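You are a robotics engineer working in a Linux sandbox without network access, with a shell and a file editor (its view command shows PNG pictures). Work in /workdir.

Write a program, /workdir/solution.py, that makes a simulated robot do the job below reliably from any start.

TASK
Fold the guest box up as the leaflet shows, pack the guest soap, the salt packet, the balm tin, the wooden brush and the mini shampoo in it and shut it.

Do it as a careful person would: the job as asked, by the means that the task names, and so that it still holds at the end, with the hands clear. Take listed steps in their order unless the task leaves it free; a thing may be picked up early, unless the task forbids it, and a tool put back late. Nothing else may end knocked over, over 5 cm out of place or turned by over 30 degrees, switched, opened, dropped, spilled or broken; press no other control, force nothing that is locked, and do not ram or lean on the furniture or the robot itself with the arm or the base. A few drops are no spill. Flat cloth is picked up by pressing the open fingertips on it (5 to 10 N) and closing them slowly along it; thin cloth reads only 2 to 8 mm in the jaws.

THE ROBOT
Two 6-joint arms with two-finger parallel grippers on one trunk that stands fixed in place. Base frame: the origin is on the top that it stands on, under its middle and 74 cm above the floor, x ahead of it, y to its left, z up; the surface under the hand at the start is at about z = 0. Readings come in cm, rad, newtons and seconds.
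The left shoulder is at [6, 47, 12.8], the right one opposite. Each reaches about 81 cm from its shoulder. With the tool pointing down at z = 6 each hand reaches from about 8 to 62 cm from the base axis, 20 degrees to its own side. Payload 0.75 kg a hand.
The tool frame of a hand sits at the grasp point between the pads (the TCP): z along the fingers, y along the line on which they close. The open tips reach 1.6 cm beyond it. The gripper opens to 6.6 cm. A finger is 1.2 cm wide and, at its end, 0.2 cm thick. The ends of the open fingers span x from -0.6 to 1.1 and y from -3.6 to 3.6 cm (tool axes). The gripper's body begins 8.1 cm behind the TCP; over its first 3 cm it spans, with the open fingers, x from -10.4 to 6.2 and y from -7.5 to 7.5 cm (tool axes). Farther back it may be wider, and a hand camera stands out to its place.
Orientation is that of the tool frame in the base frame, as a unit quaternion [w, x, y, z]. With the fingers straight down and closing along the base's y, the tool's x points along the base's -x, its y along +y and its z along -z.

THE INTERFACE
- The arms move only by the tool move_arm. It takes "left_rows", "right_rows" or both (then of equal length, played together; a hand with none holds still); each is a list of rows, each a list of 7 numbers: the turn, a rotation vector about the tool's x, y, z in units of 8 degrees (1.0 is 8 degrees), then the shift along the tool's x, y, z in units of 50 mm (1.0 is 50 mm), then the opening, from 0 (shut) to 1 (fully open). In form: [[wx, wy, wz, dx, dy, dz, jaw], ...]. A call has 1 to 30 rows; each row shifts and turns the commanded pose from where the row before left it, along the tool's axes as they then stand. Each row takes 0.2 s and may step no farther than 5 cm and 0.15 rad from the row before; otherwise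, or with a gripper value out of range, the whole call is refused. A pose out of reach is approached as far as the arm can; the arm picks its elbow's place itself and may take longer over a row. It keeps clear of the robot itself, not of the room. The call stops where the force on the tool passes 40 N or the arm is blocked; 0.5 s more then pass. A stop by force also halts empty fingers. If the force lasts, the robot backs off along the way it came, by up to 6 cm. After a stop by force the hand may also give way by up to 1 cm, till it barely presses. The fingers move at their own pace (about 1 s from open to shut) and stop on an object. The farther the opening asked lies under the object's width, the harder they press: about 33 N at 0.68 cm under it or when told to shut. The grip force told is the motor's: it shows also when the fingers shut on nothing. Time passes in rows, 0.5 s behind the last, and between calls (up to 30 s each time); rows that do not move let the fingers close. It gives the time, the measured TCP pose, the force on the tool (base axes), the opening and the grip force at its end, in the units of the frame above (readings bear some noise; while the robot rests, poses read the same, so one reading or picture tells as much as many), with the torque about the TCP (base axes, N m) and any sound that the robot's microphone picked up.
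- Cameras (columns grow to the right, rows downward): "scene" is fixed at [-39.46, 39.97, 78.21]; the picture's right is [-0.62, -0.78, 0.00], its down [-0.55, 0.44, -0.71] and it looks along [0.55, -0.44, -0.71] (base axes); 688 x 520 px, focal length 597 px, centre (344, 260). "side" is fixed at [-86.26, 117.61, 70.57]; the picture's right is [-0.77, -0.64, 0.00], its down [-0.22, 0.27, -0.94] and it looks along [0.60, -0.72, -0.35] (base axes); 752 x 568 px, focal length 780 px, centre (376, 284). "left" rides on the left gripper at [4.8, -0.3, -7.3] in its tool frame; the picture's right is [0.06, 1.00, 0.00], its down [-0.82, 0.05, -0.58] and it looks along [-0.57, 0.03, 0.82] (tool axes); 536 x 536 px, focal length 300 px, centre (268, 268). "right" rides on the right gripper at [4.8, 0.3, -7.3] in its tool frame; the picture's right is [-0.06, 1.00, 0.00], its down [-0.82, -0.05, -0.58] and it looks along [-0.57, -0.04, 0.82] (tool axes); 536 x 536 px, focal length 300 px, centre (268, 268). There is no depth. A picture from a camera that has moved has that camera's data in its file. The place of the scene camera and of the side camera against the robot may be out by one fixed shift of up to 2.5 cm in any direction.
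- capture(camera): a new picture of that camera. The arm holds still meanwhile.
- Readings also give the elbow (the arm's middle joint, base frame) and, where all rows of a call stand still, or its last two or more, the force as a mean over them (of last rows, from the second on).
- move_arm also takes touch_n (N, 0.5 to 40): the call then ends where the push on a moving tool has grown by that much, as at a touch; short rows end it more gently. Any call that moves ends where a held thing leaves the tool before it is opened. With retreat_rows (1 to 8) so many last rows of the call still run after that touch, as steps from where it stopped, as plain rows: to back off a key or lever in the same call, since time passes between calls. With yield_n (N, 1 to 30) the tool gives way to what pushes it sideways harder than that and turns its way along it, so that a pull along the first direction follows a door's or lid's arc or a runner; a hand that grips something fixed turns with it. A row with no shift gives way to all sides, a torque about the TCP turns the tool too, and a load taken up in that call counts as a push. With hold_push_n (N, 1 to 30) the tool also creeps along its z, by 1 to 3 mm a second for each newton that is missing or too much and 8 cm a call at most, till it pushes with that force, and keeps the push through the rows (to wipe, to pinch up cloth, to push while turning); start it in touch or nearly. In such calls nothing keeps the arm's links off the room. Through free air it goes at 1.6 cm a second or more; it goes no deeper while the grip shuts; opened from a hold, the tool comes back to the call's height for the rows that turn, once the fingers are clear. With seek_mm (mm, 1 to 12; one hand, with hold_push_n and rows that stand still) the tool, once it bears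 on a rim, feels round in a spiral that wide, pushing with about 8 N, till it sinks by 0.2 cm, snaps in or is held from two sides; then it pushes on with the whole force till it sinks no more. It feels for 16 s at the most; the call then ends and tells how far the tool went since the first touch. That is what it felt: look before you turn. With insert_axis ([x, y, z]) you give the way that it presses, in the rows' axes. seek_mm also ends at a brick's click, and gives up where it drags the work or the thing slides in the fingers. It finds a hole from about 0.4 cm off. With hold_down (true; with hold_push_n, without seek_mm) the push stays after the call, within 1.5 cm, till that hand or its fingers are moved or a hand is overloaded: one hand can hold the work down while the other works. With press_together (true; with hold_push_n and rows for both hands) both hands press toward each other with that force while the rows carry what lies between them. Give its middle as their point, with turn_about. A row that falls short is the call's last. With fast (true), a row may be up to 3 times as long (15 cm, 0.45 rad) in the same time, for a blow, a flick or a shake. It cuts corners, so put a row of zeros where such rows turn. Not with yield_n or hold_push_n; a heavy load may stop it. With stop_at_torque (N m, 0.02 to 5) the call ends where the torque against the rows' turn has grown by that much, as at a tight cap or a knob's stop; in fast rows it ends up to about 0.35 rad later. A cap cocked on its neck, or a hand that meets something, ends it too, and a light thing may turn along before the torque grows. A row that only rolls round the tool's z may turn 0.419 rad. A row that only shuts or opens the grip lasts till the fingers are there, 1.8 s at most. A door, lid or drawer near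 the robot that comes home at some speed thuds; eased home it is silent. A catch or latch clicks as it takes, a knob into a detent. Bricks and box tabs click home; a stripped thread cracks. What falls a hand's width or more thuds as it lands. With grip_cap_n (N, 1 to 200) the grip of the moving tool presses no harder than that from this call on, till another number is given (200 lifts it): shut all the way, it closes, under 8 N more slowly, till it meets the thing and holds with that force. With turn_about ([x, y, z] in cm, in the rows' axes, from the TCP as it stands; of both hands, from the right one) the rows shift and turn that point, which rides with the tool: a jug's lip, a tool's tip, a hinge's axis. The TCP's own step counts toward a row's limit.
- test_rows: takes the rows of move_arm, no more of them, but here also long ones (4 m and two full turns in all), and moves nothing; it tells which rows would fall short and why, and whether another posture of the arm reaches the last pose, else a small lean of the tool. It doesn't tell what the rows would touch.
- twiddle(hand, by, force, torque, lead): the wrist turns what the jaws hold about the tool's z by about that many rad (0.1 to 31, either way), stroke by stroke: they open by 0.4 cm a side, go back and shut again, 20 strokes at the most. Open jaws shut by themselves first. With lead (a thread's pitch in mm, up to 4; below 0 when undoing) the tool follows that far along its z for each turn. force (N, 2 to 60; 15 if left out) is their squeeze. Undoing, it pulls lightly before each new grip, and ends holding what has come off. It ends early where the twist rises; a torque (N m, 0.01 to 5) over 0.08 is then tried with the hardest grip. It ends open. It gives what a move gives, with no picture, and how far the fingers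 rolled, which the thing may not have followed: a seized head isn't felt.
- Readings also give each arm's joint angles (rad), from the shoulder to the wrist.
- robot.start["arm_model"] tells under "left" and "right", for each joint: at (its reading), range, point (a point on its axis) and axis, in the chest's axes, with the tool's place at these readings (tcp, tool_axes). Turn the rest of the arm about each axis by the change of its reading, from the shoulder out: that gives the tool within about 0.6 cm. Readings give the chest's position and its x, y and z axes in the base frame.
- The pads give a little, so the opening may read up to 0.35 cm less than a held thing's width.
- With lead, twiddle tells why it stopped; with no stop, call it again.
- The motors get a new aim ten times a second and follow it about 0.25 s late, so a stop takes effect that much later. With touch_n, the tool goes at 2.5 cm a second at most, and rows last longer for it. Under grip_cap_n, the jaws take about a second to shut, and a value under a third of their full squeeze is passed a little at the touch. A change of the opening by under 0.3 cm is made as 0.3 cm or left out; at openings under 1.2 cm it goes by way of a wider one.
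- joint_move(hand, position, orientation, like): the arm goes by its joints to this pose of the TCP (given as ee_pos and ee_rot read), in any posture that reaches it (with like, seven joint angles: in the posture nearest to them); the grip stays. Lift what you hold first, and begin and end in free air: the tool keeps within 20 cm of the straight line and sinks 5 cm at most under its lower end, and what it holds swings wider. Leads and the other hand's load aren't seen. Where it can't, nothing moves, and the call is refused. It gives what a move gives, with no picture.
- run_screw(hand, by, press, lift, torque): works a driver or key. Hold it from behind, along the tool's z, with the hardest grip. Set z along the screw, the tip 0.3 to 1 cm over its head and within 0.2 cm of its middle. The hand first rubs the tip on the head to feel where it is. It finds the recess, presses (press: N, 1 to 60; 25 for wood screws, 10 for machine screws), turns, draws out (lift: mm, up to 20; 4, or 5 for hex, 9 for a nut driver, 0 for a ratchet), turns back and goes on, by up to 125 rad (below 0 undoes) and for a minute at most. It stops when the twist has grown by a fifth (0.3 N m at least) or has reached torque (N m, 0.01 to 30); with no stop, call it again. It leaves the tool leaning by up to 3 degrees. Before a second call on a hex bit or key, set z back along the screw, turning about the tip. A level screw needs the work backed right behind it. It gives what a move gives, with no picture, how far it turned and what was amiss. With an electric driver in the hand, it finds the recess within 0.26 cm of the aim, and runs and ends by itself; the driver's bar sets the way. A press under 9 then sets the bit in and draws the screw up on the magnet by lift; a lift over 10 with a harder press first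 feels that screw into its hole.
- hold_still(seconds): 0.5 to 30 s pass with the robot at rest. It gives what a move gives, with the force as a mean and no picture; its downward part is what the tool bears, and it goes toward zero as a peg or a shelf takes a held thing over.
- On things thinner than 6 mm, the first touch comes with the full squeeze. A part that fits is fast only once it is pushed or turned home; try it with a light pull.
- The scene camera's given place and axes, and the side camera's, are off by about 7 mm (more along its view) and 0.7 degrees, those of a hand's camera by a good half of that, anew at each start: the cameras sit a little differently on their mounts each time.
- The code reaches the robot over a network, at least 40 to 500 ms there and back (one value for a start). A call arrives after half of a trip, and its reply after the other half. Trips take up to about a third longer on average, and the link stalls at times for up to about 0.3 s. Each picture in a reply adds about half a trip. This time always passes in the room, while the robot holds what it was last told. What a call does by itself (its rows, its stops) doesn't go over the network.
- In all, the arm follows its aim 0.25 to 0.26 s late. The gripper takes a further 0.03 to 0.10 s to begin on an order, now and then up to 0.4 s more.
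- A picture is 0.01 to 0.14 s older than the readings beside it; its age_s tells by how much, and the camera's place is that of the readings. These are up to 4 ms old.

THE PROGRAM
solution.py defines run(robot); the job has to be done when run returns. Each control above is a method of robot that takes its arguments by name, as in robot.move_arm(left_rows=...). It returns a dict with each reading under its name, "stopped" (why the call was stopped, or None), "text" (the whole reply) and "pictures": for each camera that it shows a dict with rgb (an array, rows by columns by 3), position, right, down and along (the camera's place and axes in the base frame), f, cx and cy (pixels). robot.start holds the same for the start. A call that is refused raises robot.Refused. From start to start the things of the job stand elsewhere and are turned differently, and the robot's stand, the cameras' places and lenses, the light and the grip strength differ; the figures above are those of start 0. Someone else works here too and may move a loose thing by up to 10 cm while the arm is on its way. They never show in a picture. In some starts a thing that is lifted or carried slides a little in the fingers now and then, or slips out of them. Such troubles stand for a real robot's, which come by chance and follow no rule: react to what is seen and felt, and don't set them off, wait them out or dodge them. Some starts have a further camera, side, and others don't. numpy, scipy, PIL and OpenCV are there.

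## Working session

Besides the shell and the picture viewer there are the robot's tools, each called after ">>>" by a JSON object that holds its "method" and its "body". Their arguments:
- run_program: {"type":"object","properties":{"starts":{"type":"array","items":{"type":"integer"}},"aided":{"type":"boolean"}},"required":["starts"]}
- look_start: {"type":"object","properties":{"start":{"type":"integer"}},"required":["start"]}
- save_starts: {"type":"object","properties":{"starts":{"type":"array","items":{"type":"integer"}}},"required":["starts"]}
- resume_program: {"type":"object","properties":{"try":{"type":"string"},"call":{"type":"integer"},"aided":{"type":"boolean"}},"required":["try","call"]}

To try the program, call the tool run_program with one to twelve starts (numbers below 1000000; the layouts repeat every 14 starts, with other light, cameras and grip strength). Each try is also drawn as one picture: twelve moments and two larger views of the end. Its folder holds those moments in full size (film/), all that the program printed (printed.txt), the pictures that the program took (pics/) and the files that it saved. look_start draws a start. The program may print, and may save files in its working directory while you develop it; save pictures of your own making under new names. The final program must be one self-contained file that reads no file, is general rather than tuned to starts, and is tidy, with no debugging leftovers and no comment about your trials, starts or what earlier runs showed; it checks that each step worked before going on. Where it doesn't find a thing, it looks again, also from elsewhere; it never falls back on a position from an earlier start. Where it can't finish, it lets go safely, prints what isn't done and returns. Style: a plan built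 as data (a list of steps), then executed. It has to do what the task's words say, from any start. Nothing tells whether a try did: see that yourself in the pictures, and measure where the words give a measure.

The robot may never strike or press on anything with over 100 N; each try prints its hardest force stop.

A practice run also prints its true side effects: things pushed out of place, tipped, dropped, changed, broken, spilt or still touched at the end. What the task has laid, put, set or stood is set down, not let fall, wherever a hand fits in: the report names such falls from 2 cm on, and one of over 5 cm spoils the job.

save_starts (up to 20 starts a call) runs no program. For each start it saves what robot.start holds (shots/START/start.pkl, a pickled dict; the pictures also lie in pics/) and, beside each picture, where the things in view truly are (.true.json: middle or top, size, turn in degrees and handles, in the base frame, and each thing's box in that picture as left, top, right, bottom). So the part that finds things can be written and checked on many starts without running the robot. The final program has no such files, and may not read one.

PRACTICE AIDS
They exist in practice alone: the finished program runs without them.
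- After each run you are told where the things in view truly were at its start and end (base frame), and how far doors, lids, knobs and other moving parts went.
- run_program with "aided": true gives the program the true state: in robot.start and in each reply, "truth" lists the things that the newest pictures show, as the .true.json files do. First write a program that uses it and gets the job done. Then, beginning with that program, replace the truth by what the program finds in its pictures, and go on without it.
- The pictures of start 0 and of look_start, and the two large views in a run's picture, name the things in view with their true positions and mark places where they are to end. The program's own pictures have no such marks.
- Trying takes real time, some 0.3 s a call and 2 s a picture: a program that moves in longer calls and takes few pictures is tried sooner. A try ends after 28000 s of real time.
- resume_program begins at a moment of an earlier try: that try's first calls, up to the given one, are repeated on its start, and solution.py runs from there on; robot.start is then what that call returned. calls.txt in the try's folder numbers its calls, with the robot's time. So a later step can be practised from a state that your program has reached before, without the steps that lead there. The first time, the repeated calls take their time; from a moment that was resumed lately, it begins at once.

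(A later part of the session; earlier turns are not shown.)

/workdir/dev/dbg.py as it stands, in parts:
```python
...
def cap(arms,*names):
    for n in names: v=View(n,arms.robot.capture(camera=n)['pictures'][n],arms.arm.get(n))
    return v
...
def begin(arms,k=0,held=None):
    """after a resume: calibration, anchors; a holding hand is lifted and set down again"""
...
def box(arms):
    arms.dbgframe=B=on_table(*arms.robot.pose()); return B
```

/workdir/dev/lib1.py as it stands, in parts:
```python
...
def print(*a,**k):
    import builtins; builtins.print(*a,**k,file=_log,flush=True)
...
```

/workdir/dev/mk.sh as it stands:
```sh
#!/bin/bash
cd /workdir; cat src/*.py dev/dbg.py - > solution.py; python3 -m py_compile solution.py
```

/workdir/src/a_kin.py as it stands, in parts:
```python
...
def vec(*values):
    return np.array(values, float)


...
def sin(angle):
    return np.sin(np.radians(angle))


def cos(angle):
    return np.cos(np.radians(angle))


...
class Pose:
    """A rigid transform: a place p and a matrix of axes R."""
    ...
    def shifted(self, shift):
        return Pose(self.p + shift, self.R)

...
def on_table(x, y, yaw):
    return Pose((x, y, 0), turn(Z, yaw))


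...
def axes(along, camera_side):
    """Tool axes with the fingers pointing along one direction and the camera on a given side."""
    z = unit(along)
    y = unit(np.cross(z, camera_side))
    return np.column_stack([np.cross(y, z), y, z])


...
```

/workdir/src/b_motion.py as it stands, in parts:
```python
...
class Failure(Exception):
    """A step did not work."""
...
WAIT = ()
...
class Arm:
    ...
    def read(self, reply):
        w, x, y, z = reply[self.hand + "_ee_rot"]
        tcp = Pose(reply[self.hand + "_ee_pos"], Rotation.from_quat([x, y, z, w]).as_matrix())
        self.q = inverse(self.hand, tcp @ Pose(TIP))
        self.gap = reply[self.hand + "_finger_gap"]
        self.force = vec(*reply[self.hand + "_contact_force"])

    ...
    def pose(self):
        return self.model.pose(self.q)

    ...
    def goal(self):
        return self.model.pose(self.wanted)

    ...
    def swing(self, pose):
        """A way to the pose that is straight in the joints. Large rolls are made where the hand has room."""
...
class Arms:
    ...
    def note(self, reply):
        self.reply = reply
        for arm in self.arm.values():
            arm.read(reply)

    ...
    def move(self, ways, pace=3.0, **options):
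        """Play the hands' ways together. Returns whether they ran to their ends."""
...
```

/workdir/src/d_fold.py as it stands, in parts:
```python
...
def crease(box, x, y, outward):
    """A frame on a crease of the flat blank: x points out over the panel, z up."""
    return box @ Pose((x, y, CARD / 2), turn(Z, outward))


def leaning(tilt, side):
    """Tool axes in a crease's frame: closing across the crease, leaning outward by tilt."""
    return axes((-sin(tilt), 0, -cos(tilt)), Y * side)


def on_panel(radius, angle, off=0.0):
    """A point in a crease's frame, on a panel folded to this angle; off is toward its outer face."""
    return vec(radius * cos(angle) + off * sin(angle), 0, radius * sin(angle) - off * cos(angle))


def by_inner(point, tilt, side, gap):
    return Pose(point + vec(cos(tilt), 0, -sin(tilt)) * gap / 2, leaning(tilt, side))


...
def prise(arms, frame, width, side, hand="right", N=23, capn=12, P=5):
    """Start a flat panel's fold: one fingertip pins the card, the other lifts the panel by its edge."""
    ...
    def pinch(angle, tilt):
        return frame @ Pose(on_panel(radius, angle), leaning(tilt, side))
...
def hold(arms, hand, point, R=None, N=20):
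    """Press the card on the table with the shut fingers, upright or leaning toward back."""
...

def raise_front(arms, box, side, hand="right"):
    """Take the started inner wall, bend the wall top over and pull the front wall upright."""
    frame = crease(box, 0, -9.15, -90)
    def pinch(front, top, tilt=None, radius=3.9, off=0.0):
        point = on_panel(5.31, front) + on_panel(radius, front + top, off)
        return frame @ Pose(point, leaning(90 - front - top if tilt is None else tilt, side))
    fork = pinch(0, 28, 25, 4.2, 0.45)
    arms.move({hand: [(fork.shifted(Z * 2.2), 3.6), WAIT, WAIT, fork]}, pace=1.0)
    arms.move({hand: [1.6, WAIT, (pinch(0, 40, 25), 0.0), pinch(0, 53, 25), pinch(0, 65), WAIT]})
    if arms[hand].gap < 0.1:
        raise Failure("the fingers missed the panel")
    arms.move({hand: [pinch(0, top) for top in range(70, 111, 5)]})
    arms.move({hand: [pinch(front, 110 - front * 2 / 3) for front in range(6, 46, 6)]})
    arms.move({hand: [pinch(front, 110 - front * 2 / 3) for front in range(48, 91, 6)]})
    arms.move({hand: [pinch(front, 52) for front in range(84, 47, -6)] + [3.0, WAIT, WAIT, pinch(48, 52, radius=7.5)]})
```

```bash
cd /workdir && cat >> src/d_fold.py <<'EOF'


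def tow(arms, start, end, hand="right", y=3.0):
    """Slide the box along by its raised right side."""
    grip = crease(Pose(), 9.64, y, 0) @ Pose(on_panel(3.3, 75), leaning(15, -1))
    first = on_table(*start) @ grip
    back = Pose((0, 0, -6))
    arms.move({hand: [4.0] + arms[hand].swing(first @ back) + [first, 0.0, WAIT, WAIT, WAIT]})
    way = [on_table(*place) @ grip for place in np.linspace(start, end, 8)]
    arms.move({hand: way + [WAIT, 4.0, WAIT, WAIT, way[-1] @ back]}, pace=1.5)
EOF
dev/mk.sh <<'EOF'
def experiment(arms,spy):
    begin(arms,0)
    tow(arms,spy.pose(),vec(11.5,-14.5,16))
    cap(arms,'scene')
    B=box(arms)
    F=crease(B,0,-14.46,-90)
    arms.move({'right':arms['right'].swing(F@Pose((3,0,9),leaning(0,1)))})
    arms.move({'left':[Pose((15,12,11),axes(-Z,Y)),Pose((15,-8,11),axes(-Z-0.58*Y,Y))]})
    hold(arms,'left',B@vec(0,3.5,0),axes(-Z-0.58*Y,Y),22)
    for k in range(3):
        arms.dbgframe=F=crease(box(arms),0,-14.46,-90)
        ok=prise(arms,F,5.79,1)
        cap(arms,'scene')
        if ok: break
    raise_front(arms,box(arms),1)
    cap(arms,'scene')
EOF
```

```text
(no output)
```

>>> {"method": "resume_program", "body": {"try": "040_start0", "call": 130, "aided": true}}

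```text
start 0: the program ran to its end; ended at 394 s after 14 calls; force stops 0; side effects: guest box is still touched; guest box inner is still touched; picture: runs/041_start0/film.png
truly, at the start (base frame, cm): guest box middle [6.9, -17.6, 0.2], turned -6.0 degrees; guest soap middle [36.8, -44.6, 1.1], turned 117.0 degrees; guest box inside top [6.9, -17.5, 0.3], turned -6.0 degrees; salt packet middle [38.5, 27.4, 1.1], turned -124.0 degrees; balm tin middle [25.6, -33.0, 1.0], turned 54.0 degrees; wooden brush middle [4.0, 30.7, 1.1], turned 99.0 degrees; mini shampoo middle [23.2, 28.4, 1.1], turned -113.0 degrees; guest box leaflet middle [38.9, -0.6, 13.3], turned -77.0 degrees; guest box right lid wing middle [20.5, 4.6, 0.2], turned to 0.0 degrees (shut 90.0, open 0.0); guest box right side middle [19.2, -18.9, 0.2], turned to 0.0 degrees (shut 90.0, open 0.0); guest box right front ear middle [18.0, -30.6, 0.2], turned to -0.0 degrees (shut 90.0, open 0.0); guest box right back ear middle [20.3, -7.2, 0.2], turned to 0.0 degrees (shut 90.0, open 0.0); guest box lid flap middle [10.3, 16.2, 0.2], turned to 0.0 degrees (shut 90.0, open 0.0); guest box lid middle [9.2, 5.4, 0.2], turned to 0.0 degrees (shut 90.0, open 0.0); pocket tissue pack middle [54.0, 37.0, 5.3], turned -98.0 degrees; guest box front wall middle [5.7, -29.4, 0.2], turned to -0.0 degrees (shut 90.0, open 0.0)
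truly, at the end (base frame, cm): guest box middle [11.4, -14.5, 0.1], turned 16.0 degrees; guest soap middle [36.8, -44.6, 1.1], turned 117.0 degrees; salt packet middle [38.5, 27.4, 1.1], turned -124.0 degrees; balm tin middle [27.7, -32.9, 1.0], turned 38.0 degrees; wooden brush middle [4.0, 30.7, 1.1], turned 99.0 degrees; mini shampoo middle [23.2, 28.4, 1.1], turned -113.0 degrees; guest box inner wall middle [16.0, -30.8, 2.4], turned to 15.8 degrees (shut 90.0, open 0.0); guest box wall top middle [15.5, -28.7, 0.3], turned to 30.4 degrees (shut 90.0, open 0.0); guest box front wall middle [14.7, -25.9, 0.2], turned to -0.1 degrees (shut 90.0, open 0.0); guest box back wall middle [8.2, -3.2, 0.2], turned to 0.1 degrees (shut 90.0, open 0.0); guest box right back ear middle [16.5, -4.1, 3.6], turned to 92.8 degrees (shut 90.0, open 0.0); guest box left back ear middle [1.6, -8.2, 3.6], turned to 91.3 degrees (shut 90.0, open 0.0); guest box right front ear middle [21.6, -21.5, 3.6], turned to 76.4 degrees (shut 90.0, open 0.0); guest box left front ear middle [6.5, -25.9, 3.6], turned to 75.7 degrees (shut 90.0, open 0.0); guest box right side middle [21.6, -11.7, 2.7], turned to 70.8 degrees (shut 90.0, open 0.0); guest box left side middle [1.3, -17.4, 2.7], turned to 70.6 degrees (shut 90.0, open 0.0)
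truly, parts that move: guest box right lid wing turns from 90 (shut) to 0 (open) degrees: 0 at the start, 0 to 0.1 on the way, 0.1 at the end; guest box right side turns from 90 (shut) to 0 (open) degrees: 0 at the start, 0 to 72.2 on the way, 70.8 at the end; guest box right front ear turns from 90 (shut) to 0 (open) degrees: -0 at the start, -0 to 76.8 on the way, 76.4 at the end; guest box right back ear turns from 90 (shut) to 0 (open) degrees: 0 at the start, 0 to 93.3 on the way, 92.8 at the end; guest box lid flap turns from 90 (shut) to 0 (open) degrees: 0 at the start, -0.1 to 0 on the way, -0 at the end; guest box lid turns from 90 (shut) to 0 (open) degrees: 0 at the start, -0.1 to 0 on the way, -0 at the end; guest box front wall turns from 90 (shut) to 0 (open) degrees: -0 at the start, -0.1 to 0.5 on the way, -0.1 at the end; guest box back wall turns from 90 (shut) to 0 (open) degrees: -0 at the start, -0 to 0.1 on the way, 0.1 at the end
```

```bash
cd /workdir && cut -c1-200 runs/041_start0/log.txt
```

```text
#3 cap scene | 9.3 -15.7 13 LBE=91 LFE=76 LS=71 RBE=93 RFE=76 RS=70
#4 362s r at 18.7 -10.6 3.1 err -0.2 -0.1 -0.2 F -1 -2 11 gap 0.21 33 | 9.0 -15.8 13 LBE=91 RBE=93 RFE=76 RS=72
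#5 367s r at 22.4 -8.3 9.3 err 0.1 0.0 0.1 F 0 0 -1 gap 3.97 0 | 11.5 -14.5 16 RBE=93 RFE=76 RS=71
#6 cap scene | 11.5 -14.5 16 RBE=93 RFE=76 RS=71
#7 373s r at 0.1 -17.5 9.3 err 0.1 0.0 0.1 F 2 2 1 gap 3.97 0 | 11.5 -14.5 16 LFE=76 RFE=76
#8 376s l at 5.2 5.4 10.7 err 0.1 0.1 -0.3 F 1 4 0 gap 0.0 26 | 11.5 -14.5 16 LBE=91 LFE=76 RBE=93 RFE=76 RS=71
#9 379s l at -0.3 3.5 0.5 err -0.3 -0.0 0.3 F -1 1 9 gap 0.0 26 | 11.5 -14.7 16 LBE=91 LFE=76 LS=71 RBE=93 RS=71
#10 380s l at -0.3 3.6 0.5 err -0.3 0.1 -0.0 F -3 -5 18 gap 0.0 26 | 11.4 -14.6 16 LBE=91 LFE=76 LS=71 RBE=93 RS=71
#11 383s r at 3.3 0.1 0.3 err 0.1 0.1 0.2 F -0 -0 1 gap 6.48 0 | 11.4 -14.6 16 LBE=91 LFE=76 LS=71 RBE=93 RS=71
#12 384s r at 2.5 0.2 -0.1 err 0.1 0.2 0.2 F 8 -2 5 gap 6.55 2 | 11.4 -14.5 16 LBE=91 LFE=76 RBE=93 RFE=76 RS=71
#13 391s r at 2.5 0.2 -0.1 err 0.0 -0.0 0.0 F 3 2 16 gap 6.44 10 | 11.4 -14.5 16 LBE=91 LFE=76 RBE=93 RFE=76 RS=71
   !! ['right hand out of reach, approached as far as the arm can: row 12 (row 12: the arm would meet the other arm; short by 0.4 cm and 0.07 rad)']
#14 394s r at 2.1 0.2 2.1 err 0.0 0.0 0.0 F 15 2 8 gap 5.42 7 | 11.4 -14.5 16 IW=16 LBE=91 LFE=76 RBE=93 RFE=76 RS=71 WT=30
FAIL stopped
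```

```bash
cd /workdir && python3 - <<'EOF'
s=open('/workdir/src/d_fold.py').read()
i=s.index('    arms.move({hand: [pinch(0, top) for top in range(70, 111, 5)]})'); j=s.index('def tow(')
s=s[:i]+'''    arms.move({hand: [pinch(0, top) for top in range(70, 121, 5)]})
    arms.move({hand: [pinch(0, top) for top in range(115, 74, -5)]})
    lean = axes(-Z * cos(38) - Y * sin(38), Y)
    arms.move({'left':[Pose((15,12,11),axes(-Z,Y)),Pose((15,-8,11),lean)]})
    hold(arms, "left", box @ vec(0, 4.5, 0), lean, 24)
    arms.move({hand: [pinch(front, 75 - front * 0.4) for front in range(5, 36, 5)]})
    arms.move({hand: [pinch(front, 75 - front * 0.4) for front in range(40, 61, 5)]})
    arms.move({hand: [pinch(front, 75 - front * 0.4) for front in range(55, 29, -5)] + [3.0, WAIT, WAIT, pinch(30, 63, radius=7.5)]})


def roll_over(arms, box, side, hand="right"):
    """Push the inner wall over the ears and down, then squeeze it against the front wall."""
    frame = crease(box, 0, -9.15, -90)
    def push(front, top, inner, tilt, gap, radius=3.8, off=0.15):
        point = on_panel(5.31, front) + on_panel(0.67, front + top) + on_panel(radius, front + top + inner, off)
        return frame @ by_inner(point, tilt, side, gap), gap
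    first = push(30, 60, 0, 25, 4, off=1.8)[0]
    arms.move({hand: [(first.shifted(Z * 4.5), 4.0), first]})
    arms.move({hand: [push(f, 60 + (f - 30) * 0.4, (f - 30) * 0.1, 25, 4) for f in range(30, 61, 6)]})
    arms.move({hand: [push(f, 60 + (f - 30) * 0.4, (f - 30) * 0.1, 25, 6.3) for f in range(66, 91, 6)]})
    arms.move({hand: [push(90, 90, 10, 25, 5.6), push(90, 90, 20, 25, 5.2), push(90, 90, 30, 25, 4.7)]})
    arms.move({hand: [push(90, 90, 40, 20, 4.1, 3.7), push(90, 90, 50, 15, 3.3, 3.5), push(90, 90, 60, 10, 2.7, 3.4)]})
    arms.move({hand: [push(90, 90, 70, 5, 2.1, 3.4), push(90, 90, 80, 0, 1.6, 3.4)]})
    arms.move({hand: [push(90, 90, 90, 0, 0.97, 3.4), 0.0, WAIT, WAIT]})
    arms.move({hand: [2.0, WAIT, WAIT]})
    arms.move({hand: [5.0, WAIT, WAIT]})
    arms.move({hand: [arms[hand].goal.shifted(Z * 8)]})


'''+s[j:]
open('/workdir/src/d_fold.py','w').write(s)
EOF
dev/mk.sh <<'EOF'
def experiment(arms,spy):
    begin(arms,0)
    for k in range(3):
        arms.dbgframe=F=crease(box(arms),0,-14.46,-90)
        ok=prise(arms,F,5.79,1)
        cap(arms,'scene')
        if ok: break
    raise_front(arms,box(arms),1)
    cap(arms,'scene')
    roll_over(arms,box(arms),1)
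    cap(arms,'scene','right')
EOF
```

```text
(no output)
```

>>> {"method": "resume_program", "body": {"try": "041_start0", "call": 137, "aided": true}}

```text
start 0: the program ran to its end; ended at 425 s after 21 calls; force stops 0; side effects: none; picture: runs/042_start0/film.png
truly, at the start (base frame, cm): guest box middle [6.9, -17.6, 0.2], turned -6.0 degrees; guest soap middle [36.8, -44.6, 1.1], turned 117.0 degrees; guest box inside top [6.9, -17.5, 0.3], turned -6.0 degrees; salt packet middle [38.5, 27.4, 1.1], turned -124.0 degrees; balm tin middle [25.6, -33.0, 1.0], turned 54.0 degrees; wooden brush middle [4.0, 30.7, 1.1], turned 99.0 degrees; mini shampoo middle [23.2, 28.4, 1.1], turned -113.0 degrees; guest box leaflet middle [38.9, -0.6, 13.3], turned -77.0 degrees; guest box right lid wing middle [20.5, 4.6, 0.2], turned to 0.0 degrees (shut 90.0, open 0.0); guest box right side middle [19.2, -18.9, 0.2], turned to 0.0 degrees (shut 90.0, open 0.0); guest box right front ear middle [18.0, -30.6, 0.2], turned to -0.0 degrees (shut 90.0, open 0.0); guest box right back ear middle [20.3, -7.2, 0.2], turned to 0.0 degrees (shut 90.0, open 0.0); guest box lid flap middle [10.3, 16.2, 0.2], turned to 0.0 degrees (shut 90.0, open 0.0); guest box lid middle [9.2, 5.4, 0.2], turned to 0.0 degrees (shut 90.0, open 0.0); pocket tissue pack middle [54.0, 37.0, 5.3], turned -98.0 degrees; guest box front wall middle [5.7, -29.4, 0.2], turned to -0.0 degrees (shut 90.0, open 0.0)
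truly, at the end (base frame, cm): guest box middle [10.6, -11.5, 0.2], turned 15.0 degrees; guest soap middle [36.8, -44.6, 1.1], turned 117.0 degrees; guest box inside top [10.5, -11.4, 0.3], turned 15.0 degrees; salt packet middle [38.5, 27.4, 1.1], turned -124.0 degrees; balm tin middle [27.7, -32.8, 1.0], turned 38.0 degrees; wooden brush middle [4.0, 30.7, 1.1], turned 99.0 degrees; mini shampoo middle [23.2, 28.4, 1.1], turned -113.0 degrees; guest box inner wall middle [15.1, -28.6, 1.1], turned to 8.9 degrees (shut 90.0, open 0.0); guest box wall top middle [14.4, -25.9, 0.2], turned to 9.4 degrees (shut 90.0, open 0.0); guest box front wall middle [13.6, -23.0, 0.2], turned to -0.1 degrees (shut 90.0, open 0.0); guest box lid flap middle [1.8, 21.3, 0.2], turned to 0.0 degrees (shut 90.0, open 0.0); guest box right front ear middle [20.6, -18.7, 3.6], turned to 76.2 degrees (shut 90.0, open 0.0); guest box left front ear middle [5.4, -22.8, 3.6], turned to 75.4 degrees (shut 90.0, open 0.0); guest box lid middle [4.6, 10.8, 0.2], turned to -0.0 degrees (shut 90.0, open 0.0); guest box right lid wing middle [15.4, 14.0, 0.2], turned to 0.1 degrees (shut 90.0, open 0.0); guest box left lid wing middle [-6.4, 8.2, 0.2], turned to 0.1 degrees (shut 90.0, open 0.0)
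truly, parts that move: guest box right lid wing turns from 90 (shut) to 0 (open) degrees: 0 at the start, 0 to 0.1 on the way, 0.1 at the end; guest box right side turns from 90 (shut) to 0 (open) degrees: 0 at the start, 0 to 72.2 on the way, 70.8 at the end; guest box right front ear turns from 90 (shut) to 0 (open) degrees: -0 at the start, -0 to 76.5 on the way, 76.2 at the end; guest box right back ear turns from 90 (shut) to 0 (open) degrees: 0 at the start, 0 to 92.8 on the way, 92.8 at the end; guest box lid flap turns from 90 (shut) to 0 (open) degrees: 0 at the start, 0 to 0 on the way, 0 at the end; guest box lid turns from 90 (shut) to 0 (open) degrees: 0 at the start, -0.1 to 0 on the way, -0 at the end; guest box front wall turns from 90 (shut) to 0 (open) degrees: -0 at the start, -0.2 to -0 on the way, -0.1 at the end; guest box left back ear turns from 90 (shut) to 0 (open) degrees: 91.3 at the start, 91.3 to 91.3 on the way, 91.3 at the end
```

```bash
cd /workdir && cut -c1-200 runs/042_start0/log.txt | sed 's/ [LR]BE=9[123]//g'
```

```text
#3 cap scene | 11.5 -14.5 16 LFE=76 RFE=76
#4 378s r at 3.4 0.1 0.2 err 0.1 0.1 0.1 F 2 -2 15 gap 6.5 1 | 11.5 -14.5 16 LFE=76 RFE=76
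#5 379s r at 2.3 0.2 -0.0 err -0.1 0.2 0.2 F 3 -1 5 gap 6.52 0 | 11.4 -14.3 16 LFE=76 RFE=76
#6 386s r at 2.3 0.1 -0.1 err 0.0 -0.1 0.0 F 3 3 15 gap 6.37 10 | 11.4 -14.2 16 LFE=76 RFE=76
#7 389s r at 0.9 0.0 2.0 err -0.4 -0.2 -0.5 F 3 0 4 gap 4.96 0 | 11.2 -13.8 16 IW=-1 LFE=76 RFE=76 RS=71 WT=6
#8 391s r at 1.9 0.2 4.4 err -0.1 -0.0 -0.0 F 0 -0 -1 gap 6.59 0 | 11.2 -13.8 16 IW=-1 LFE=76 RFE=76 WT=6
#9 cap scene | 11.2 -13.8 16 IW=-1 LFE=76 RFE=76 WT=6
#10 394s r at 3.4 -0.0 0.2 err 0.1 -0.0 0.1 F 1 -1 9 gap 6.59 0 | 11.2 -13.8 16 IW=-1 LFE=76 RFE=76 WT=6
#11 396s r at 2.5 0.1 -0.1 err 0.1 0.1 0.2 F 4 -1 6 gap 6.57 0 | 11.0 -13.3 16 IW=-1 LFE=76 RFE=76 WT=6
#12 402s r at 2.3 -0.1 -0.1 err -0.1 -0.1 0.0 F 1 4 15 gap 5.97 10 | 11.1 -13.5 16 IW=-1 LFE=76 RFE=76 WT=6
#13 406s r at 1.1 -0.1 2.2 err -0.3 -0.2 -0.4 F 5 -1 6 gap 5.07 4 | 10.8 -12.8 15 IW=26 LFE=76 LS=71 RFE=76 WT=28
#14 408s r at 2.0 -0.0 4.3 err -0.2 -0.1 -0.0 F 0 -0 -2 gap 6.57 0 | 10.8 -12.7 15 IW=7 LFE=76 RFE=76 WT=7
#15 cap scene | 10.8 -12.7 15 IW=7 LFE=76 RFE=76 WT=7
#16 411s r at 3.2 0.1 0.2 err -0.0 0.1 0.1 F 1 -1 7 gap 6.57 0 | 10.8 -12.7 15 IW=7 LFE=76 RFE=76 WT=7
#17 413s r at 2.4 0.2 -0.0 err 0.0 0.2 0.2 F 4 -1 3 gap 6.59 0 | 10.8 -12.7 15 IW=7 LFE=76 RFE=76 WT=7
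#18 419s r at 2.4 0.1 -0.1 err 0.0 -0.1 -0.0 F 2 1 21 gap 6.14 9 | 10.8 -12.7 15 IW=7 LFE=76 RFE=76 WT=7
#19 422s r at 1.0 -0.0 2.1 err -0.3 -0.2 -0.5 F 5 -0 4 gap 5.05 2 | 10.6 -11.8 15 IW=30 LFE=75 RFE=76 WT=32
#20 425s r at 2.1 0.2 4.3 err -0.1 0.1 -0.1 F -1 -1 -3 gap 6.55 0 | 10.6 -11.5 15 IW=9 LFE=75 RFE=76 WT=9
#21 cap scene | 10.6 -11.5 15 IW=9 LFE=75 RFE=76 WT=9
FAIL the right hand cannot reach [ 15.4 -29.3   3.9] [ 0.7  -0.48  2.72  0.47  0.81 -3.16]
```

```bash
cd /workdir && sed -i 's/fork = pinch(0, 28, 25, 4.2, 0.45)/fork = pinch(0, 24, 30, 4.2, 0.45)/' src/d_fold.py && dev/mk.sh <<'EOF'
def experiment(arms,spy):
    begin(arms,0)
    tow(arms,spy.pose(),vec(11.5,-14.5,16))
    cap(arms,'scene')
    arms.move({'right':arms['right'].swing(crease(box(arms),0,-14.46,-90)@Pose((3,0,9),leaning(0,-1)))})
    raise_front(arms,box(arms),-1)
    cap(arms,'scene')
    roll_over(arms,box(arms),-1)
    cap(arms,'scene','right')
EOF
```

```text
(no output)
```

>>> {"method": "resume_program", "body": {"try": "042_start0", "call": 158, "aided": true}}

```text
start 0: the program ran to its end; ended at 461 s after 13 calls; force stops 0; side effects: guest box inner is still touched; picture: runs/043_start0/film.png
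truly, at the start (base frame, cm): guest box middle [6.9, -17.6, 0.2], turned -6.0 degrees; guest soap middle [36.8, -44.6, 1.1], turned 117.0 degrees; guest box inside top [6.9, -17.5, 0.3], turned -6.0 degrees; salt packet middle [38.5, 27.4, 1.1], turned -124.0 degrees; balm tin middle [25.6, -33.0, 1.0], turned 54.0 degrees; wooden brush middle [4.0, 30.7, 1.1], turned 99.0 degrees; mini shampoo middle [23.2, 28.4, 1.1], turned -113.0 degrees; guest box leaflet middle [38.9, -0.6, 13.3], turned -77.0 degrees; guest box right lid wing middle [20.5, 4.6, 0.2], turned to 0.0 degrees (shut 90.0, open 0.0); guest box right side middle [19.2, -18.9, 0.2], turned to 0.0 degrees (shut 90.0, open 0.0); guest box right front ear middle [18.0, -30.6, 0.2], turned to -0.0 degrees (shut 90.0, open 0.0); guest box right back ear middle [20.3, -7.2, 0.2], turned to 0.0 degrees (shut 90.0, open 0.0); guest box lid flap middle [10.3, 16.2, 0.2], turned to 0.0 degrees (shut 90.0, open 0.0); guest box lid middle [9.2, 5.4, 0.2], turned to 0.0 degrees (shut 90.0, open 0.0); pocket tissue pack middle [54.0, 37.0, 5.3], turned -98.0 degrees; guest box front wall middle [5.7, -29.4, 0.2], turned to -0.0 degrees (shut 90.0, open 0.0)
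truly, at the end (base frame, cm): guest box middle [11.4, -13.1, 0.2], turned 16.0 degrees; guest soap middle [36.8, -44.6, 1.1], turned 117.0 degrees; salt packet middle [38.5, 27.4, 1.1], turned -124.0 degrees; balm tin middle [27.7, -32.8, 1.0], turned 38.0 degrees; wooden brush middle [4.0, 30.7, 1.1], turned 99.0 degrees; mini shampoo middle [23.2, 28.4, 1.1], turned -113.0 degrees; guest box inner wall middle [15.6, -28.5, 2.7], turned to 63.0 degrees (shut 90.0, open 0.0); guest box wall top middle [15.3, -27.4, 0.2], turned to 9.5 degrees (shut 90.0, open 0.0); guest box front wall middle [14.5, -24.5, 0.2], turned to -0.2 degrees (shut 90.0, open 0.0); guest box back wall middle [8.2, -1.7, 0.2], turned to 0.0 degrees (shut 90.0, open 0.0); guest box left back ear middle [1.5, -6.8, 3.6], turned to 91.6 degrees (shut 90.0, open 0.0); guest box right back ear middle [16.5, -2.7, 3.6], turned to 92.3 degrees (shut 90.0, open 0.0); guest box right front ear middle [21.5, -20.2, 3.6], turned to 76.1 degrees (shut 90.0, open 0.0); guest box left side middle [1.2, -15.9, 2.7], turned to 70.5 degrees (shut 90.0, open 0.0); guest box right side middle [21.5, -10.3, 2.7], turned to 70.8 degrees (shut 90.0, open 0.0); guest box left front ear middle [6.4, -24.4, 3.6], turned to 75.4 degrees (shut 90.0, open 0.0)
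truly, parts that move: guest box right lid wing turns from 90 (shut) to 0 (open) degrees: 0 at the start, 0 to 0.1 on the way, 0.1 at the end; guest box right side turns from 90 (shut) to 0 (open) degrees: 0 at the start, 0 to 72.5 on the way, 70.8 at the end; guest box right front ear turns from 90 (shut) to 0 (open) degrees: -0 at the start, -0 to 76.5 on the way, 76.1 at the end; guest box right back ear turns from 90 (shut) to 0 (open) degrees: 0 at the start, 0 to 92.3 on the way, 92.3 at the end; guest box lid flap turns from 90 (shut) to 0 (open) degrees: 0 at the start, 0 to 0 on the way, 0 at the end; guest box lid turns from 90 (shut) to 0 (open) degrees: 0 at the start, 0 to 0 on the way, 0 at the end; guest box front wall turns from 90 (shut) to 0 (open) degrees: -0 at the start, -0.2 to -0 on the way, -0.2 at the end; guest box inner wall turns from 90 (shut) to 0 (open) degrees: 0 at the start, -0.9 to 101.6 on the way, 63 at the end
```

```bash
cd /workdir && cut -c1-200 runs/043_start0/log.txt | sed 's/ [LR]BE=9[123]//g'
```

```text
#3 cap scene | 10.6 -11.5 15 IW=9 LFE=75 RFE=76 WT=9
#4 434s r at 19.9 -6.0 3.1 err -0.0 -0.1 -0.2 F 1 -0 10 gap 0.21 33 | 10.5 -11.6 15 RFE=76 RS=72
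#5 439s r at 22.3 -8.2 9.2 err 0.0 0.1 0.1 F -0 -0 -2 gap 3.97 0 | 11.5 -14.3 16 RFE=76 RS=71
#6 cap scene | 11.5 -14.3 16 RFE=76 RS=71
#7 445s r at 0.1 -17.4 9.2 err 0.1 0.0 0.1 F 2 2 0 gap 3.97 0 | 11.5 -14.3 16 IW=9 LFE=75 RFE=76 WT=9
#8 448s r at 0.1 -18.5 1.6 err 0.1 0.0 0.1 F 1 -0 2 gap 3.57 0 | 11.5 -14.3 16 IW=8 LFE=75 RFE=76 WT=9
#9 450s r at 0.2 -16.0 4.0 err 0.2 0.1 0.4 F 1 -2 2 gap 0.25 32 | 11.4 -12.9 15 IW=29 LFE=75 RFE=76 WT=28
#10 453s r at 0.3 -11.9 4.2 err 0.3 0.6 0.6 F 1 3 13 gap 0.19 33 | 11.4 -13.1 15 IW=102 LFE=75 RFE=76 RS=71 WT=16
#11 455s r at 0.2 -15.2 4.4 err 0.2 0.2 0.4 F 1 1 6 gap 0.19 33 | 11.4 -13.1 16 IW=64 LFE=75 RFE=76 WT=10
#12 459s l at 5.3 5.3 10.9 err 0.2 0.2 -0.1 F 1 3 0 gap 0.0 26 | 11.4 -13.1 16 IW=63 LFE=75 RFE=76 RS=71 WT=10
   !! ["left hand out of reach, approached as far as the arm can: row 7 (row 7: the arm would meet the robot's body; short by 0.8 cm and 0.0 rad)"]
#13 461s l at -0.1 4.6 0.8 err 0.0 0.0 0.0 F -1 -1 2 gap 0.0 26 | 11.4 -13.1 16 IW=63 LS=70 RFE=76 RS=71 WT=10
FAIL stopped
```

```bash
cd /workdir && python3 - <<'EOF'
s=open('/workdir/src/d_fold.py').read()
i=s.index('def raise_front('); j=s.index('def roll_over(')
s=s[:i]+'''def raise_front(arms, box, side, hand="right"):
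    """Take the started inner wall and pull the front wall up by it."""
    frame = crease(box, 0, -9.15, -90)
    def pinch(front, bend, tilt=None, radius=3.3, off=0.0):
        point = on_panel(5.31, front) + on_panel(0.67, front + bend / 2) + on_panel(radius, front + bend, off)
        return frame @ Pose(point, leaning(90 - front - bend if tilt is None else tilt, side))
    fork = pinch(0, 24, 30, 3.6, 0.45)
    arms.move({hand: [(fork.shifted(Z * 2.2), 3.6), WAIT, WAIT, fork]}, pace=1.0)
    arms.move({hand: [1.6, WAIT, (pinch(0, 40, 30), 0.0), pinch(5, 48, 30), pinch(10, 50), WAIT]})
    if arms[hand].gap < 0.1:
        raise Failure("the fingers missed the panel")
    arms.move({hand: [pinch(front, 50) for front in range(15, 36, 5)]})
    arms.move({hand: [pinch(front, 50) for front in range(40, 61, 5)]})
    arms.move({hand: [pinch(55, 45), pinch(50, 40), pinch(45, 35), pinch(40, 30), 3.0, WAIT, WAIT, pinch(40, 30, radius=7)]})


'''+s[j:]
i=s.index('    first = push(30'); j=s.index('    arms.move({hand: [push(90, 90, 10')
s=s[:i]+'''    first = push(28, 12, 12, 25, 2, radius=5.0, off=1.5)[0]
    arms.move({hand: [(first.shifted(Z * 4.5), 2.0), first]})
    def share(s, gap):
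        return push(28 + 62 * s, 12 + 33 * s, 12 + 33 * s, 25, gap)
    arms.move({hand: [share(s, 2) for s in np.linspace(0.1, 0.5, 5)]})
    arms.move({hand: [share(s, 6.3) for s in np.linspace(0.6, 1, 5)]})
'''+s[j:]
open('/workdir/src/d_fold.py','w').write(s)
EOF
dev/mk.sh <<'EOF'
def experiment(arms,spy):
    begin(arms,0)
    tow(arms,spy.pose(),vec(14.5,-16,13))
    cap(arms,'scene')
    arms.move({'right':arms['right'].swing(crease(box(arms),0,-14.46,-90)@Pose((3,0,9),leaning(0,-1)))})
    lean = axes(-Z * cos(38) - Y * sin(38), Y)
    arms.move({'left':[Pose((15,12,11),axes(-Z,Y)),Pose((15,-8,11),lean)]})
    hold(arms, "left", box(arms) @ vec(-0.5, 4, 0), lean, 24)
    raise_front(arms,box(arms),-1)
    cap(arms,'scene')
    roll_over(arms,box(arms),-1)
    cap(arms,'scene','right')
EOF
```

```text
(no output)
```

>>> {"method": "resume_program", "body": {"try": "042_start0", "call": 158, "aided": true}}

```text
start 0: the program ran to its end; ended at 471 s after 20 calls; force stops 1, the hardest at 55 N; side effects: guest box inner is still touched; picture: runs/044_start0/film.png
truly, at the start (base frame, cm): guest box middle [6.9, -17.6, 0.2], turned -6.0 degrees; guest soap middle [36.8, -44.6, 1.1], turned 117.0 degrees; guest box inside top [6.9, -17.5, 0.3], turned -6.0 degrees; salt packet middle [38.5, 27.4, 1.1], turned -124.0 degrees; balm tin middle [25.6, -33.0, 1.0], turned 54.0 degrees; wooden brush middle [4.0, 30.7, 1.1], turned 99.0 degrees; mini shampoo middle [23.2, 28.4, 1.1], turned -113.0 degrees; guest box leaflet middle [38.9, -0.6, 13.3], turned -77.0 degrees; guest box right lid wing middle [20.5, 4.6, 0.2], turned to 0.0 degrees (shut 90.0, open 0.0); guest box right side middle [19.2, -18.9, 0.2], turned to 0.0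 degrees (shut 90.0, open 0.0); guest box right front ear middle [18.0, -30.6, 0.2], turned to -0.0 degrees (shut 90.0, open 0.0); guest box right back ear middle [20.3, -7.2, 0.2], turned to 0.0 degrees (shut 90.0, open 0.0); guest box lid flap middle [10.3, 16.2, 0.2], turned to 0.0 degrees (shut 90.0, open 0.0); guest box lid middle [9.2, 5.4, 0.2], turned to 0.0 degrees (shut 90.0, open 0.0); pocket tissue pack middle [54.0, 37.0, 5.3], turned -98.0 degrees; guest box front wall middle [5.7, -29.4, 0.2], turned to -0.0 degrees (shut 90.0, open 0.0)
truly, at the end (base frame, cm): guest box middle [14.5, -15.8, 0.2], turned 13.0 degrees; guest soap middle [36.8, -44.6, 1.1], turned 117.0 degrees; guest box inside top [14.5, -15.7, 0.3], turned 13.0 degrees; salt packet middle [38.5, 27.4, 1.1], turned -124.0 degrees; balm tin middle [29.3, -35.4, 1.0], turned 41.0 degrees; wooden brush middle [4.0, 30.7, 1.1], turned 99.0 degrees; mini shampoo middle [23.2, 28.4, 1.1], turned -113.0 degrees; guest box wall top middle [16.4, -23.9, 5.7], turned to 30.0 degrees (shut 90.0, open 0.0); guest box inner wall middle [15.8, -21.2, 6.5], turned to 39.1 degrees (shut 90.0, open 0.0); guest box front wall middle [16.5, -24.4, 2.8], turned to 97.8 degrees (shut 90.0, open 0.0); guest box back wall middle [11.9, -4.3, 0.2], turned to 0.2 degrees (shut 90.0, open 0.0); guest box right front ear middle [24.0, -21.1, 3.4], turned to 121.6 degrees (shut 90.0, open 0.0); guest box left back ear middle [5.2, -9.0, 3.6], turned to 91.7 degrees (shut 90.0, open 0.0); guest box right back ear middle [20.0, -5.7, 3.5], turned to 92.3 degrees (shut 90.0, open 0.0); guest box left front ear middle [8.3, -24.7, 3.4], turned to 121.2 degrees (shut 90.0, open 0.0); guest box left side middle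 [4.4, -18.2, 2.7], turned to 72.7 degrees (shut 90.0, open 0.0)
truly, parts that move: guest box right lid wing turns from 90 (shut) to 0 (open) degrees: 0 at the start, 0 to 0.1 on the way, 0.1 at the end; guest box right side turns from 90 (shut) to 0 (open) degrees: 0 at the start, 0 to 72.3 on the way, 70.8 at the end; guest box right front ear turns from 90 (shut) to 0 (open) degrees: -0 at the start, -0 to 121.6 on the way, 121.6 at the end; guest box right back ear turns from 90 (shut) to 0 (open) degrees: 0 at the start, 0 to 92.3 on the way, 92.3 at the end; guest box lid flap turns from 90 (shut) to 0 (open) degrees: 0 at the start, 0 to 0 on the way, 0 at the end; guest box lid turns from 90 (shut) to 0 (open) degrees: 0 at the start, -0.1 to 0 on the way, -0 at the end; guest box front wall turns from 90 (shut) to 0 (open) degrees: -0 at the start, -0.1 to 98.3 on the way, 97.8 at the end; guest box inner wall turns from 90 (shut) to 0 (open) degrees: 8.9 at the start, 8.9 to 39.1 on the way, 39.1 at the end
```

```bash
cd /workdir && cut -c1-200 runs/044_start0/log.txt | sed 's/ [LR]BE=9[123]//g'
```

```text
#3 cap scene | 10.6 -11.5 15 IW=9 LFE=75 RFE=76 WT=9
#4 435s r at 19.9 -6.0 3.2 err -0.0 -0.1 -0.1 F 0 -2 11 gap 0.21 33 | 10.4 -11.6 15 RFE=76 RS=72
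#5 439s r at 25.6 -10.3 9.2 err 0.0 0.0 0.1 F -1 -1 -2 gap 3.97 0 | 14.5 -15.9 13 RFE=76 RS=71
#6 cap scene | 14.5 -15.9 13 RFE=76 RS=71
#7 445s r at 0.0 -17.2 9.2 err 0.0 0.2 0.1 F 2 2 0 gap 3.97 0 | 14.5 -15.9 13 IW=9 LFE=75 RFE=76 WT=10
#8 448s l at 2.3 7.8 10.7 err 0.0 0.2 -0.3 F 0 3 -1 gap 0.0 26 | 14.5 -15.9 13 IW=9 LFE=75 RFE=76 RS=71 WT=10
#9 451s l at -0.6 4.0 0.5 err -0.1 -0.0 0.3 F -0 2 7 gap 0.0 26 | 14.5 -16.0 13 IW=9 LS=70 RFE=76 RS=71 WT=10
#10 452s l at -0.7 4.1 0.5 err -0.2 0.1 -0.0 F -1 -8 20 gap 0.0 26 | 14.5 -15.9 13 IW=9 LS=70 RFE=76 RS=71 WT=10
#11 455s r at 0.1 -18.7 1.5 err 0.1 -0.1 0.2 F 0 1 2 gap 3.57 0 | 14.5 -15.9 13 IW=9 LS=70 RFE=76 RS=71 WT=10
#12 458s r at 0.0 -16.8 4.4 err 0.0 -0.2 0.1 F 1 -3 -3 gap 0.17 33 | 14.5 -15.9 13 FW=8 IW=25 LS=70 RFE=76 RS=71 WT=27
#13 459s r at 0.1 -14.3 7.2 err 0.1 -0.2 0.1 F 0 -3 -2 gap 0.17 33 | 14.5 -15.9 13 FW=33 IW=24 LFE=75 LS=70 RFE=76 WT=28
#14 461s r at 0.2 -10.9 8.7 err 0.2 -0.2 0.2 F 0 -4 1 gap 0.17 33 | 14.5 -15.9 13 FW=57 IW=25 LFE=76 LS=70 RFE=76 WT=28
#15 465s r at -0.1 -15.9 10.7 err -0.1 0.1 0.0 F 0 1 -2 gap 2.98 0 | 14.5 -15.9 13 FW=24 IW=11 LS=70 RFE=76 RS=71 WT=12
#16 cap scene | 14.5 -15.9 13 FW=24 IW=11 LS=70 RFE=76 RS=71 WT=12
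#17 467s r at 0.1 -19.6 5.8 err 0.1 -0.1 0.1 F 0 0 1 gap 1.98 0 | 14.5 -15.9 13 FW=24 IW=11 LS=70 RFE=76 RS=71 WT=12
#18 468s r at 0.0 -11.4 8.7 err 0.0 -0.1 0.3 F -2 -3 0 gap 1.96 0 | 14.5 -15.9 13 FW=64 IW=21 LFE=78 LS=69 RFE=79 WT=25
#19 470s r at 0.3 -7.6 5.6 err 0.3 0.2 0.8 F -5 -14 19 gap 6.25 0 | 14.5 -15.9 13 FW=98 IW=33 LFE=120 LS=72 RFE=120 WT=31
   !! ['stopped in row 3 (right hand): the force on the tool passed its limit at 55 N (the readings are from after the stop); the commanded pose is now the measured one']
#20 471s r at 0.3 -7.0 5.6 err 0.0 0.0 0.0 F -1 -6 8 gap 5.19 0 | 14.5 -15.8 13 FW=98 IW=39 LFE=121 LS=73 RFE=121 WT=30
FAIL stopped
```

```bash
cd /workdir && ls runs/044_start0/film && python3 -c "
from PIL import Image
im=Image.open('runs/044_start0/film.png'); print(im.size)
w,h=im.size
im.crop((0,int(h*0.55),w,h)).save('tmp/a.png')"
```

```text
00_425s.png
01_425s.png
02_425s.png
03_427s.png
04_427s.png
05_439s.png
06_439s.png
07_465s.png
08_465s.png
09_465s.png
10_465s.png
11_471s.png
(1280, 1000)
```

View /workdir/tmp/a.png

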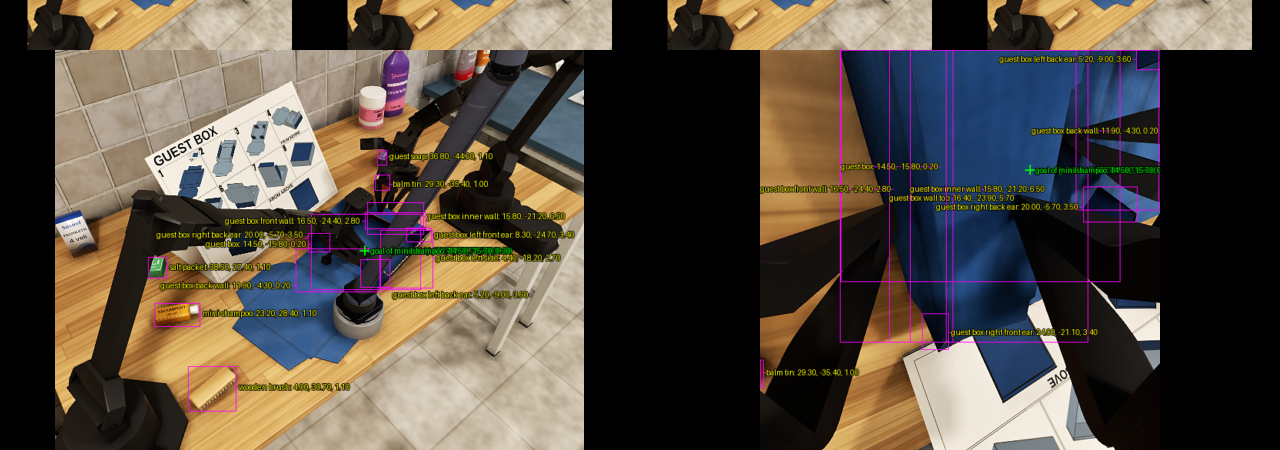

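```bash
cd /workdir && grep -E "[LR]S=1[3-9][0-9]" runs/0[0-3]*/log.txt runs/0[01]*/printed.txt | cut -c1-210 | head -30
```

```text
runs/023_start0/log.txt:#11 110s r at -2.7 0.4 2.6 err -0.1 0.4 0.4 F -1 -3 9 M 0.13 0.22 0.17 gap 0.19 33 | 7.5 -17.2 -6 RBE=-2 RFE=-2 RS=138
runs/023_start0/log.txt:#12 112s r at -4.4 0.2 2.2 err 0.5 0.2 0.7 F 5 -6 18 M -0.07 -0.48 -0.01 gap 3.78 2 | 7.4 -17.1 -6 RBE=-9 RFE=-9 RS=142
runs/023_start0/log.txt:#13 114s r at -4.5 0.3 2.3 err 0.0 0.0 0.0 F 1 -2 9 M -0.03 -0.23 -0.03 gap 3.69 0 | 7.3 -17.1 -6 RBE=-18 RFE=-18 RS=144
runs/034_start0/log.txt:#18 134s r at -2.7 0.3 2.6 err -0.0 0.3 0.4 F 2 -3 7 gap 0.19 33 | 5.8 -22.1 -7 RBE=-2 RFE=-2 RS=138
runs/034_start0/log.txt:#32 181s r at -2.7 -0.3 2.7 err -0.1 -0.3 0.5 F -1 4 9 gap 0.19 33 | 6.4 -22.1 -5 LBE=-2 LFE=-2 LS=138 RBE=-1 RS=70
```

```bash
cd /workdir && dev/mk.sh <<'EOF'
def experiment(arms,spy):
    begin(arms,0)
    h='right'
    for mode in ('hold','cycle','further','hold2'):
        arms.dbgframe=F=crease(box(arms),9.64,0,0)
        p=lambda a,r=3.4: F@Pose(on_panel(r,a),leaning(90-a,-1))
        arms.quiet=1
        arms.move({h:[3.0]+arms[h].swing(p(72,9))+[p(72),0.0,WAIT,WAIT,WAIT]})
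        arms.quiet=0
        arms.move({h:[p(a) for a in range(75,141,5)]})
        if mode[:4]=='hold':
            for k in range(1 if mode=='hold' else 3):
                arms.note(spy.hold_still(seconds=30)); arms.move({h:[WAIT]})
        if mode=='cycle':
            for k in range(3):
                arms.move({h:[p(a) for a in list(range(135,69,-5))+list(range(75,141,5))]})
        if mode=='further':
            arms.move({h:[p(143),p(146)]})
        arms.move({h:[p(a) for a in range(135,89,-5)]+[4.0,WAIT,WAIT,p(80),p(80,9),WAIT]})
        cap(arms,'scene')
    arms.note(spy.hold_still(seconds=30)); cap(arms,'scene')
EOF
```

```text
(no output)
```

>>> {"method": "resume_program", "body": {"try": "034_start0", "call": 59, "aided": true}}

```text
start 0: the program ran to its end; ended at 419 s after 33 calls; force stops 0; side effects: none; picture: runs/045_start0/film.png
truly, at the start (base frame, cm): guest box middle [6.9, -17.6, 0.2], turned -6.0 degrees; guest soap middle [36.8, -44.6, 1.1], turned 117.0 degrees; guest box inside top [6.9, -17.5, 0.3], turned -6.0 degrees; salt packet middle [38.5, 27.4, 1.1], turned -124.0 degrees; balm tin middle [25.6, -33.0, 1.0], turned 54.0 degrees; wooden brush middle [4.0, 30.7, 1.1], turned 99.0 degrees; mini shampoo middle [23.2, 28.4, 1.1], turned -113.0 degrees; guest box leaflet middle [38.9, -0.6, 13.3], turned -77.0 degrees; guest box right lid wing middle [20.5, 4.6, 0.2], turned to 0.0 degrees (shut 90.0, open 0.0); guest box right side middle [19.2, -18.9, 0.2], turned to 0.0 degrees (shut 90.0, open 0.0); guest box right front ear middle [18.0, -30.6, 0.2], turned to -0.0 degrees (shut 90.0, open 0.0); guest box right back ear middle [20.3, -7.2, 0.2], turned to 0.0 degrees (shut 90.0, open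 0.0); guest box lid flap middle [10.3, 16.2, 0.2], turned to 0.0 degrees (shut 90.0, open 0.0); guest box lid middle [9.2, 5.4, 0.2], turned to 0.0 degrees (shut 90.0, open 0.0); pocket tissue pack middle [54.0, 37.0, 5.3], turned -98.0 degrees; guest box front wall middle [5.7, -29.4, 0.2], turned to -0.0 degrees (shut 90.0, open 0.0)
truly, at the end (base frame, cm): guest box middle [6.7, -22.7, 0.2], turned -3.0 degrees; guest soap middle [36.8, -44.6, 1.1], turned 117.0 degrees; guest box inside top [6.7, -22.5, 0.3], turned -3.0 degrees; salt packet middle [38.5, 27.4, 1.1], turned -124.0 degrees; balm tin middle [25.6, -33.0, 1.0], turned 54.0 degrees; wooden brush middle [4.0, 30.7, 1.1], turned 99.0 degrees; mini shampoo middle [23.2, 28.4, 1.1], turned -113.0 degrees; guest box right side middle [16.7, -23.3, 2.8], turned to 83.0 degrees (shut 90.0, open 0.0); guest box right back ear middle [17.4, -11.5, 2.8], turned to -0.9 degrees (shut 90.0, open 0.0); guest box right front ear middle [16.1, -35.0, 2.8], turned to -1.0 degrees (shut 90.0, open 0.0); guest box back wall middle [7.4, -10.9, 0.2], turned to 0.0 degrees (shut 90.0, open 0.0); guest box front wall middle [6.1, -34.5, 0.2], turned to 0.1 degrees (shut 90.0, open 0.0); guest box wall top middle [5.9, -37.5, 0.2], turned to -0.0 degrees (shut 90.0, open 0.0); guest box left side middle [-3.8, -22.1, 2.7], turned to 69.6 degrees (shut 90.0, open 0.0); guest box inner wall middle [5.7, -40.4, 0.2], turned to -0.0 degrees (shut 90.0, open 0.0); guest box right lid wing middle [19.3, 0.1, 0.2], turned to 0.1 degrees (shut 90.0, open 0.0)
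truly, parts that move: guest box right lid wing turns from 90 (shut) to 0 (open) degrees: 0 at the start, 0 to 0.1 on the way, 0.1 at the end; guest box right side turns from 90 (shut) to 0 (open) degrees: 0 at the start, 0 to 140.3 on the way, 83 at the end; guest box right front ear turns from 90 (shut) to 0 (open) degrees: -0 at the start, -6.8 to -0 on the way, -1 at the end; guest box right back ear turns from 90 (shut) to 0 (open) degrees: 0 at the start, -6.8 to 0.1 on the way, -0.9 at the end; guest box lid flap turns from 90 (shut) to 0 (open) degrees: 0 at the start, 0 to 0 on the way, 0 at the end; guest box lid turns from 90 (shut) to 0 (open) degrees: 0 at the start, 0 to 0 on the way, 0 at the end; guest box front wall turns from 90 (shut) to 0 (open) degrees: -0 at the start, -0 to 0.3 on the way, 0.1 at the end; guest box wall top turns from 90 (shut) to 0 (open) degrees: -0 at the start, -0 to -0 on the way, -0 at the end
```

```bash
cd /workdir && cut -c1-200 runs/045_start0/log.txt | sed 's/ [LR]BE=9[123]//g'
```

```text
#3 cap scene | 6.5 -22.1 -5 LBE=-1 LFE=-1 LS=71 RBE=-1 RS=70
#5 199s r at -2.7 0.1 2.4 err -0.1 0.1 0.2 F 2 -4 5 gap 0.19 33 | 6.6 -22.1 -5 LBE=-1 LS=70 RBE=-2 RFE=-2 RS=138
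#7 231s r at -2.7 0.3 2.4 err -0.1 0.3 0.2 F -0 -2 3 gap 0.19 33 | 6.6 -21.9 -5 LBE=-1 LS=70 RBE=-6 RFE=-6 RS=138
#8 236s r at 1.7 -0.1 8.9 err 0.1 -0.1 0.1 F 0 0 -3 gap 3.97 0 | 6.6 -22.1 -5 LS=70 RBE=-1 RFE=-1 RS=83
#9 cap scene | 6.6 -22.1 -5 LS=70 RBE=-1 RFE=-1 RS=83
#11 243s r at -2.7 0.1 2.2 err -0.1 0.1 0.1 F 1 -2 2 gap 0.19 34 | 6.4 -22.1 -4 LBE=-1 LS=70 RBE=-2 RFE=-2 RS=137
#12 250s r at -2.6 0.1 2.3 err -0.0 0.1 0.1 F 3 -1 2 gap 0.19 32 | 6.5 -22.1 -5 LBE=-1 LS=70 RBE=-2 RFE=-2 RS=137
#13 256s r at -2.7 0.2 2.3 err -0.1 0.2 0.1 F 2 -1 2 gap 0.19 33 | 6.5 -22.1 -5 LBE=-1 LS=70 RBE=-2 RFE=-2 RS=137
#14 262s r at -2.7 0.1 2.3 err -0.1 0.1 0.1 F 2 -2 2 gap 0.19 33 | 6.5 -22.2 -6 LBE=-1 LS=70 RBE=-2 RFE=-2 RS=138
#15 267s r at 1.6 -0.1 8.9 err 0.0 -0.1 0.0 F -0 -0 -2 gap 3.97 0 | 6.6 -22.5 -5 LS=70 RBE=-1 RFE=-1 RS=83
#16 cap scene | 6.6 -22.5 -5 LS=70 RBE=-1 RFE=-1 RS=83
#18 275s r at -2.7 0.1 2.3 err -0.1 0.1 0.1 F 2 -2 2 gap 0.19 33 | 6.5 -22.4 -4 LBE=-1 LS=70 RBE=-2 RFE=-2 RS=138
#19 276s r at -2.9 0.2 2.1 err -0.1 0.2 0.2 F 2 -1 5 gap 0.25 33 | 6.3 -22.4 -4 LBE=-1 LS=70 RBE=-7 RFE=-7 RS=140
#20 281s r at 1.7 -0.1 8.9 err 0.1 -0.1 0.0 F 1 0 -2 gap 3.97 0 | 6.7 -22.6 -4 LS=70 RBE=-1 RFE=-1 RS=83
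#21 cap scene | 6.7 -22.6 -4 LS=70 RBE=-1 RFE=-1 RS=83
#23 289s r at -2.6 0.2 2.3 err -0.0 0.2 0.1 F 2 -1 4 gap 0.19 33 | 6.7 -22.5 -4 LBE=-1 LS=70 RBE=-2 RFE=-2 RS=138
#25 320s r at -2.7 0.3 2.2 err -0.1 0.3 0.1 F 0 1 1 gap 0.19 33 | 6.7 -22.4 -4 LBE=-1 LS=70 RBE=-6 RFE=-6 RS=138
#27 352s r at -2.7 0.3 2.2 err -0.1 0.3 0.0 F -0 -1 2 gap 0.19 33 | 6.7 -22.4 -4 LBE=-1 LS=70 RBE=-6 RFE=-6 RS=138
#29 383s r at -2.7 0.3 2.2 err -0.1 0.3 0.0 F 0 -1 2 gap 0.19 33 | 6.7 -22.4 -4 LBE=-1 LS=70 RBE=-6 RFE=-6 RS=138
#30 388s r at 1.5 0.0 9.0 err -0.1 0.0 0.1 F -0 -0 -3 gap 3.97 0 | 6.7 -22.7 -3 LS=70 RBE=-1 RFE=-1 RS=83
#31 cap scene | 6.7 -22.7 -3 LS=70 RBE=-1 RFE=-1 RS=83
#33 cap scene | 6.7 -22.7 -3 LS=70 RBE=-1 RFE=-1 RS=83
```

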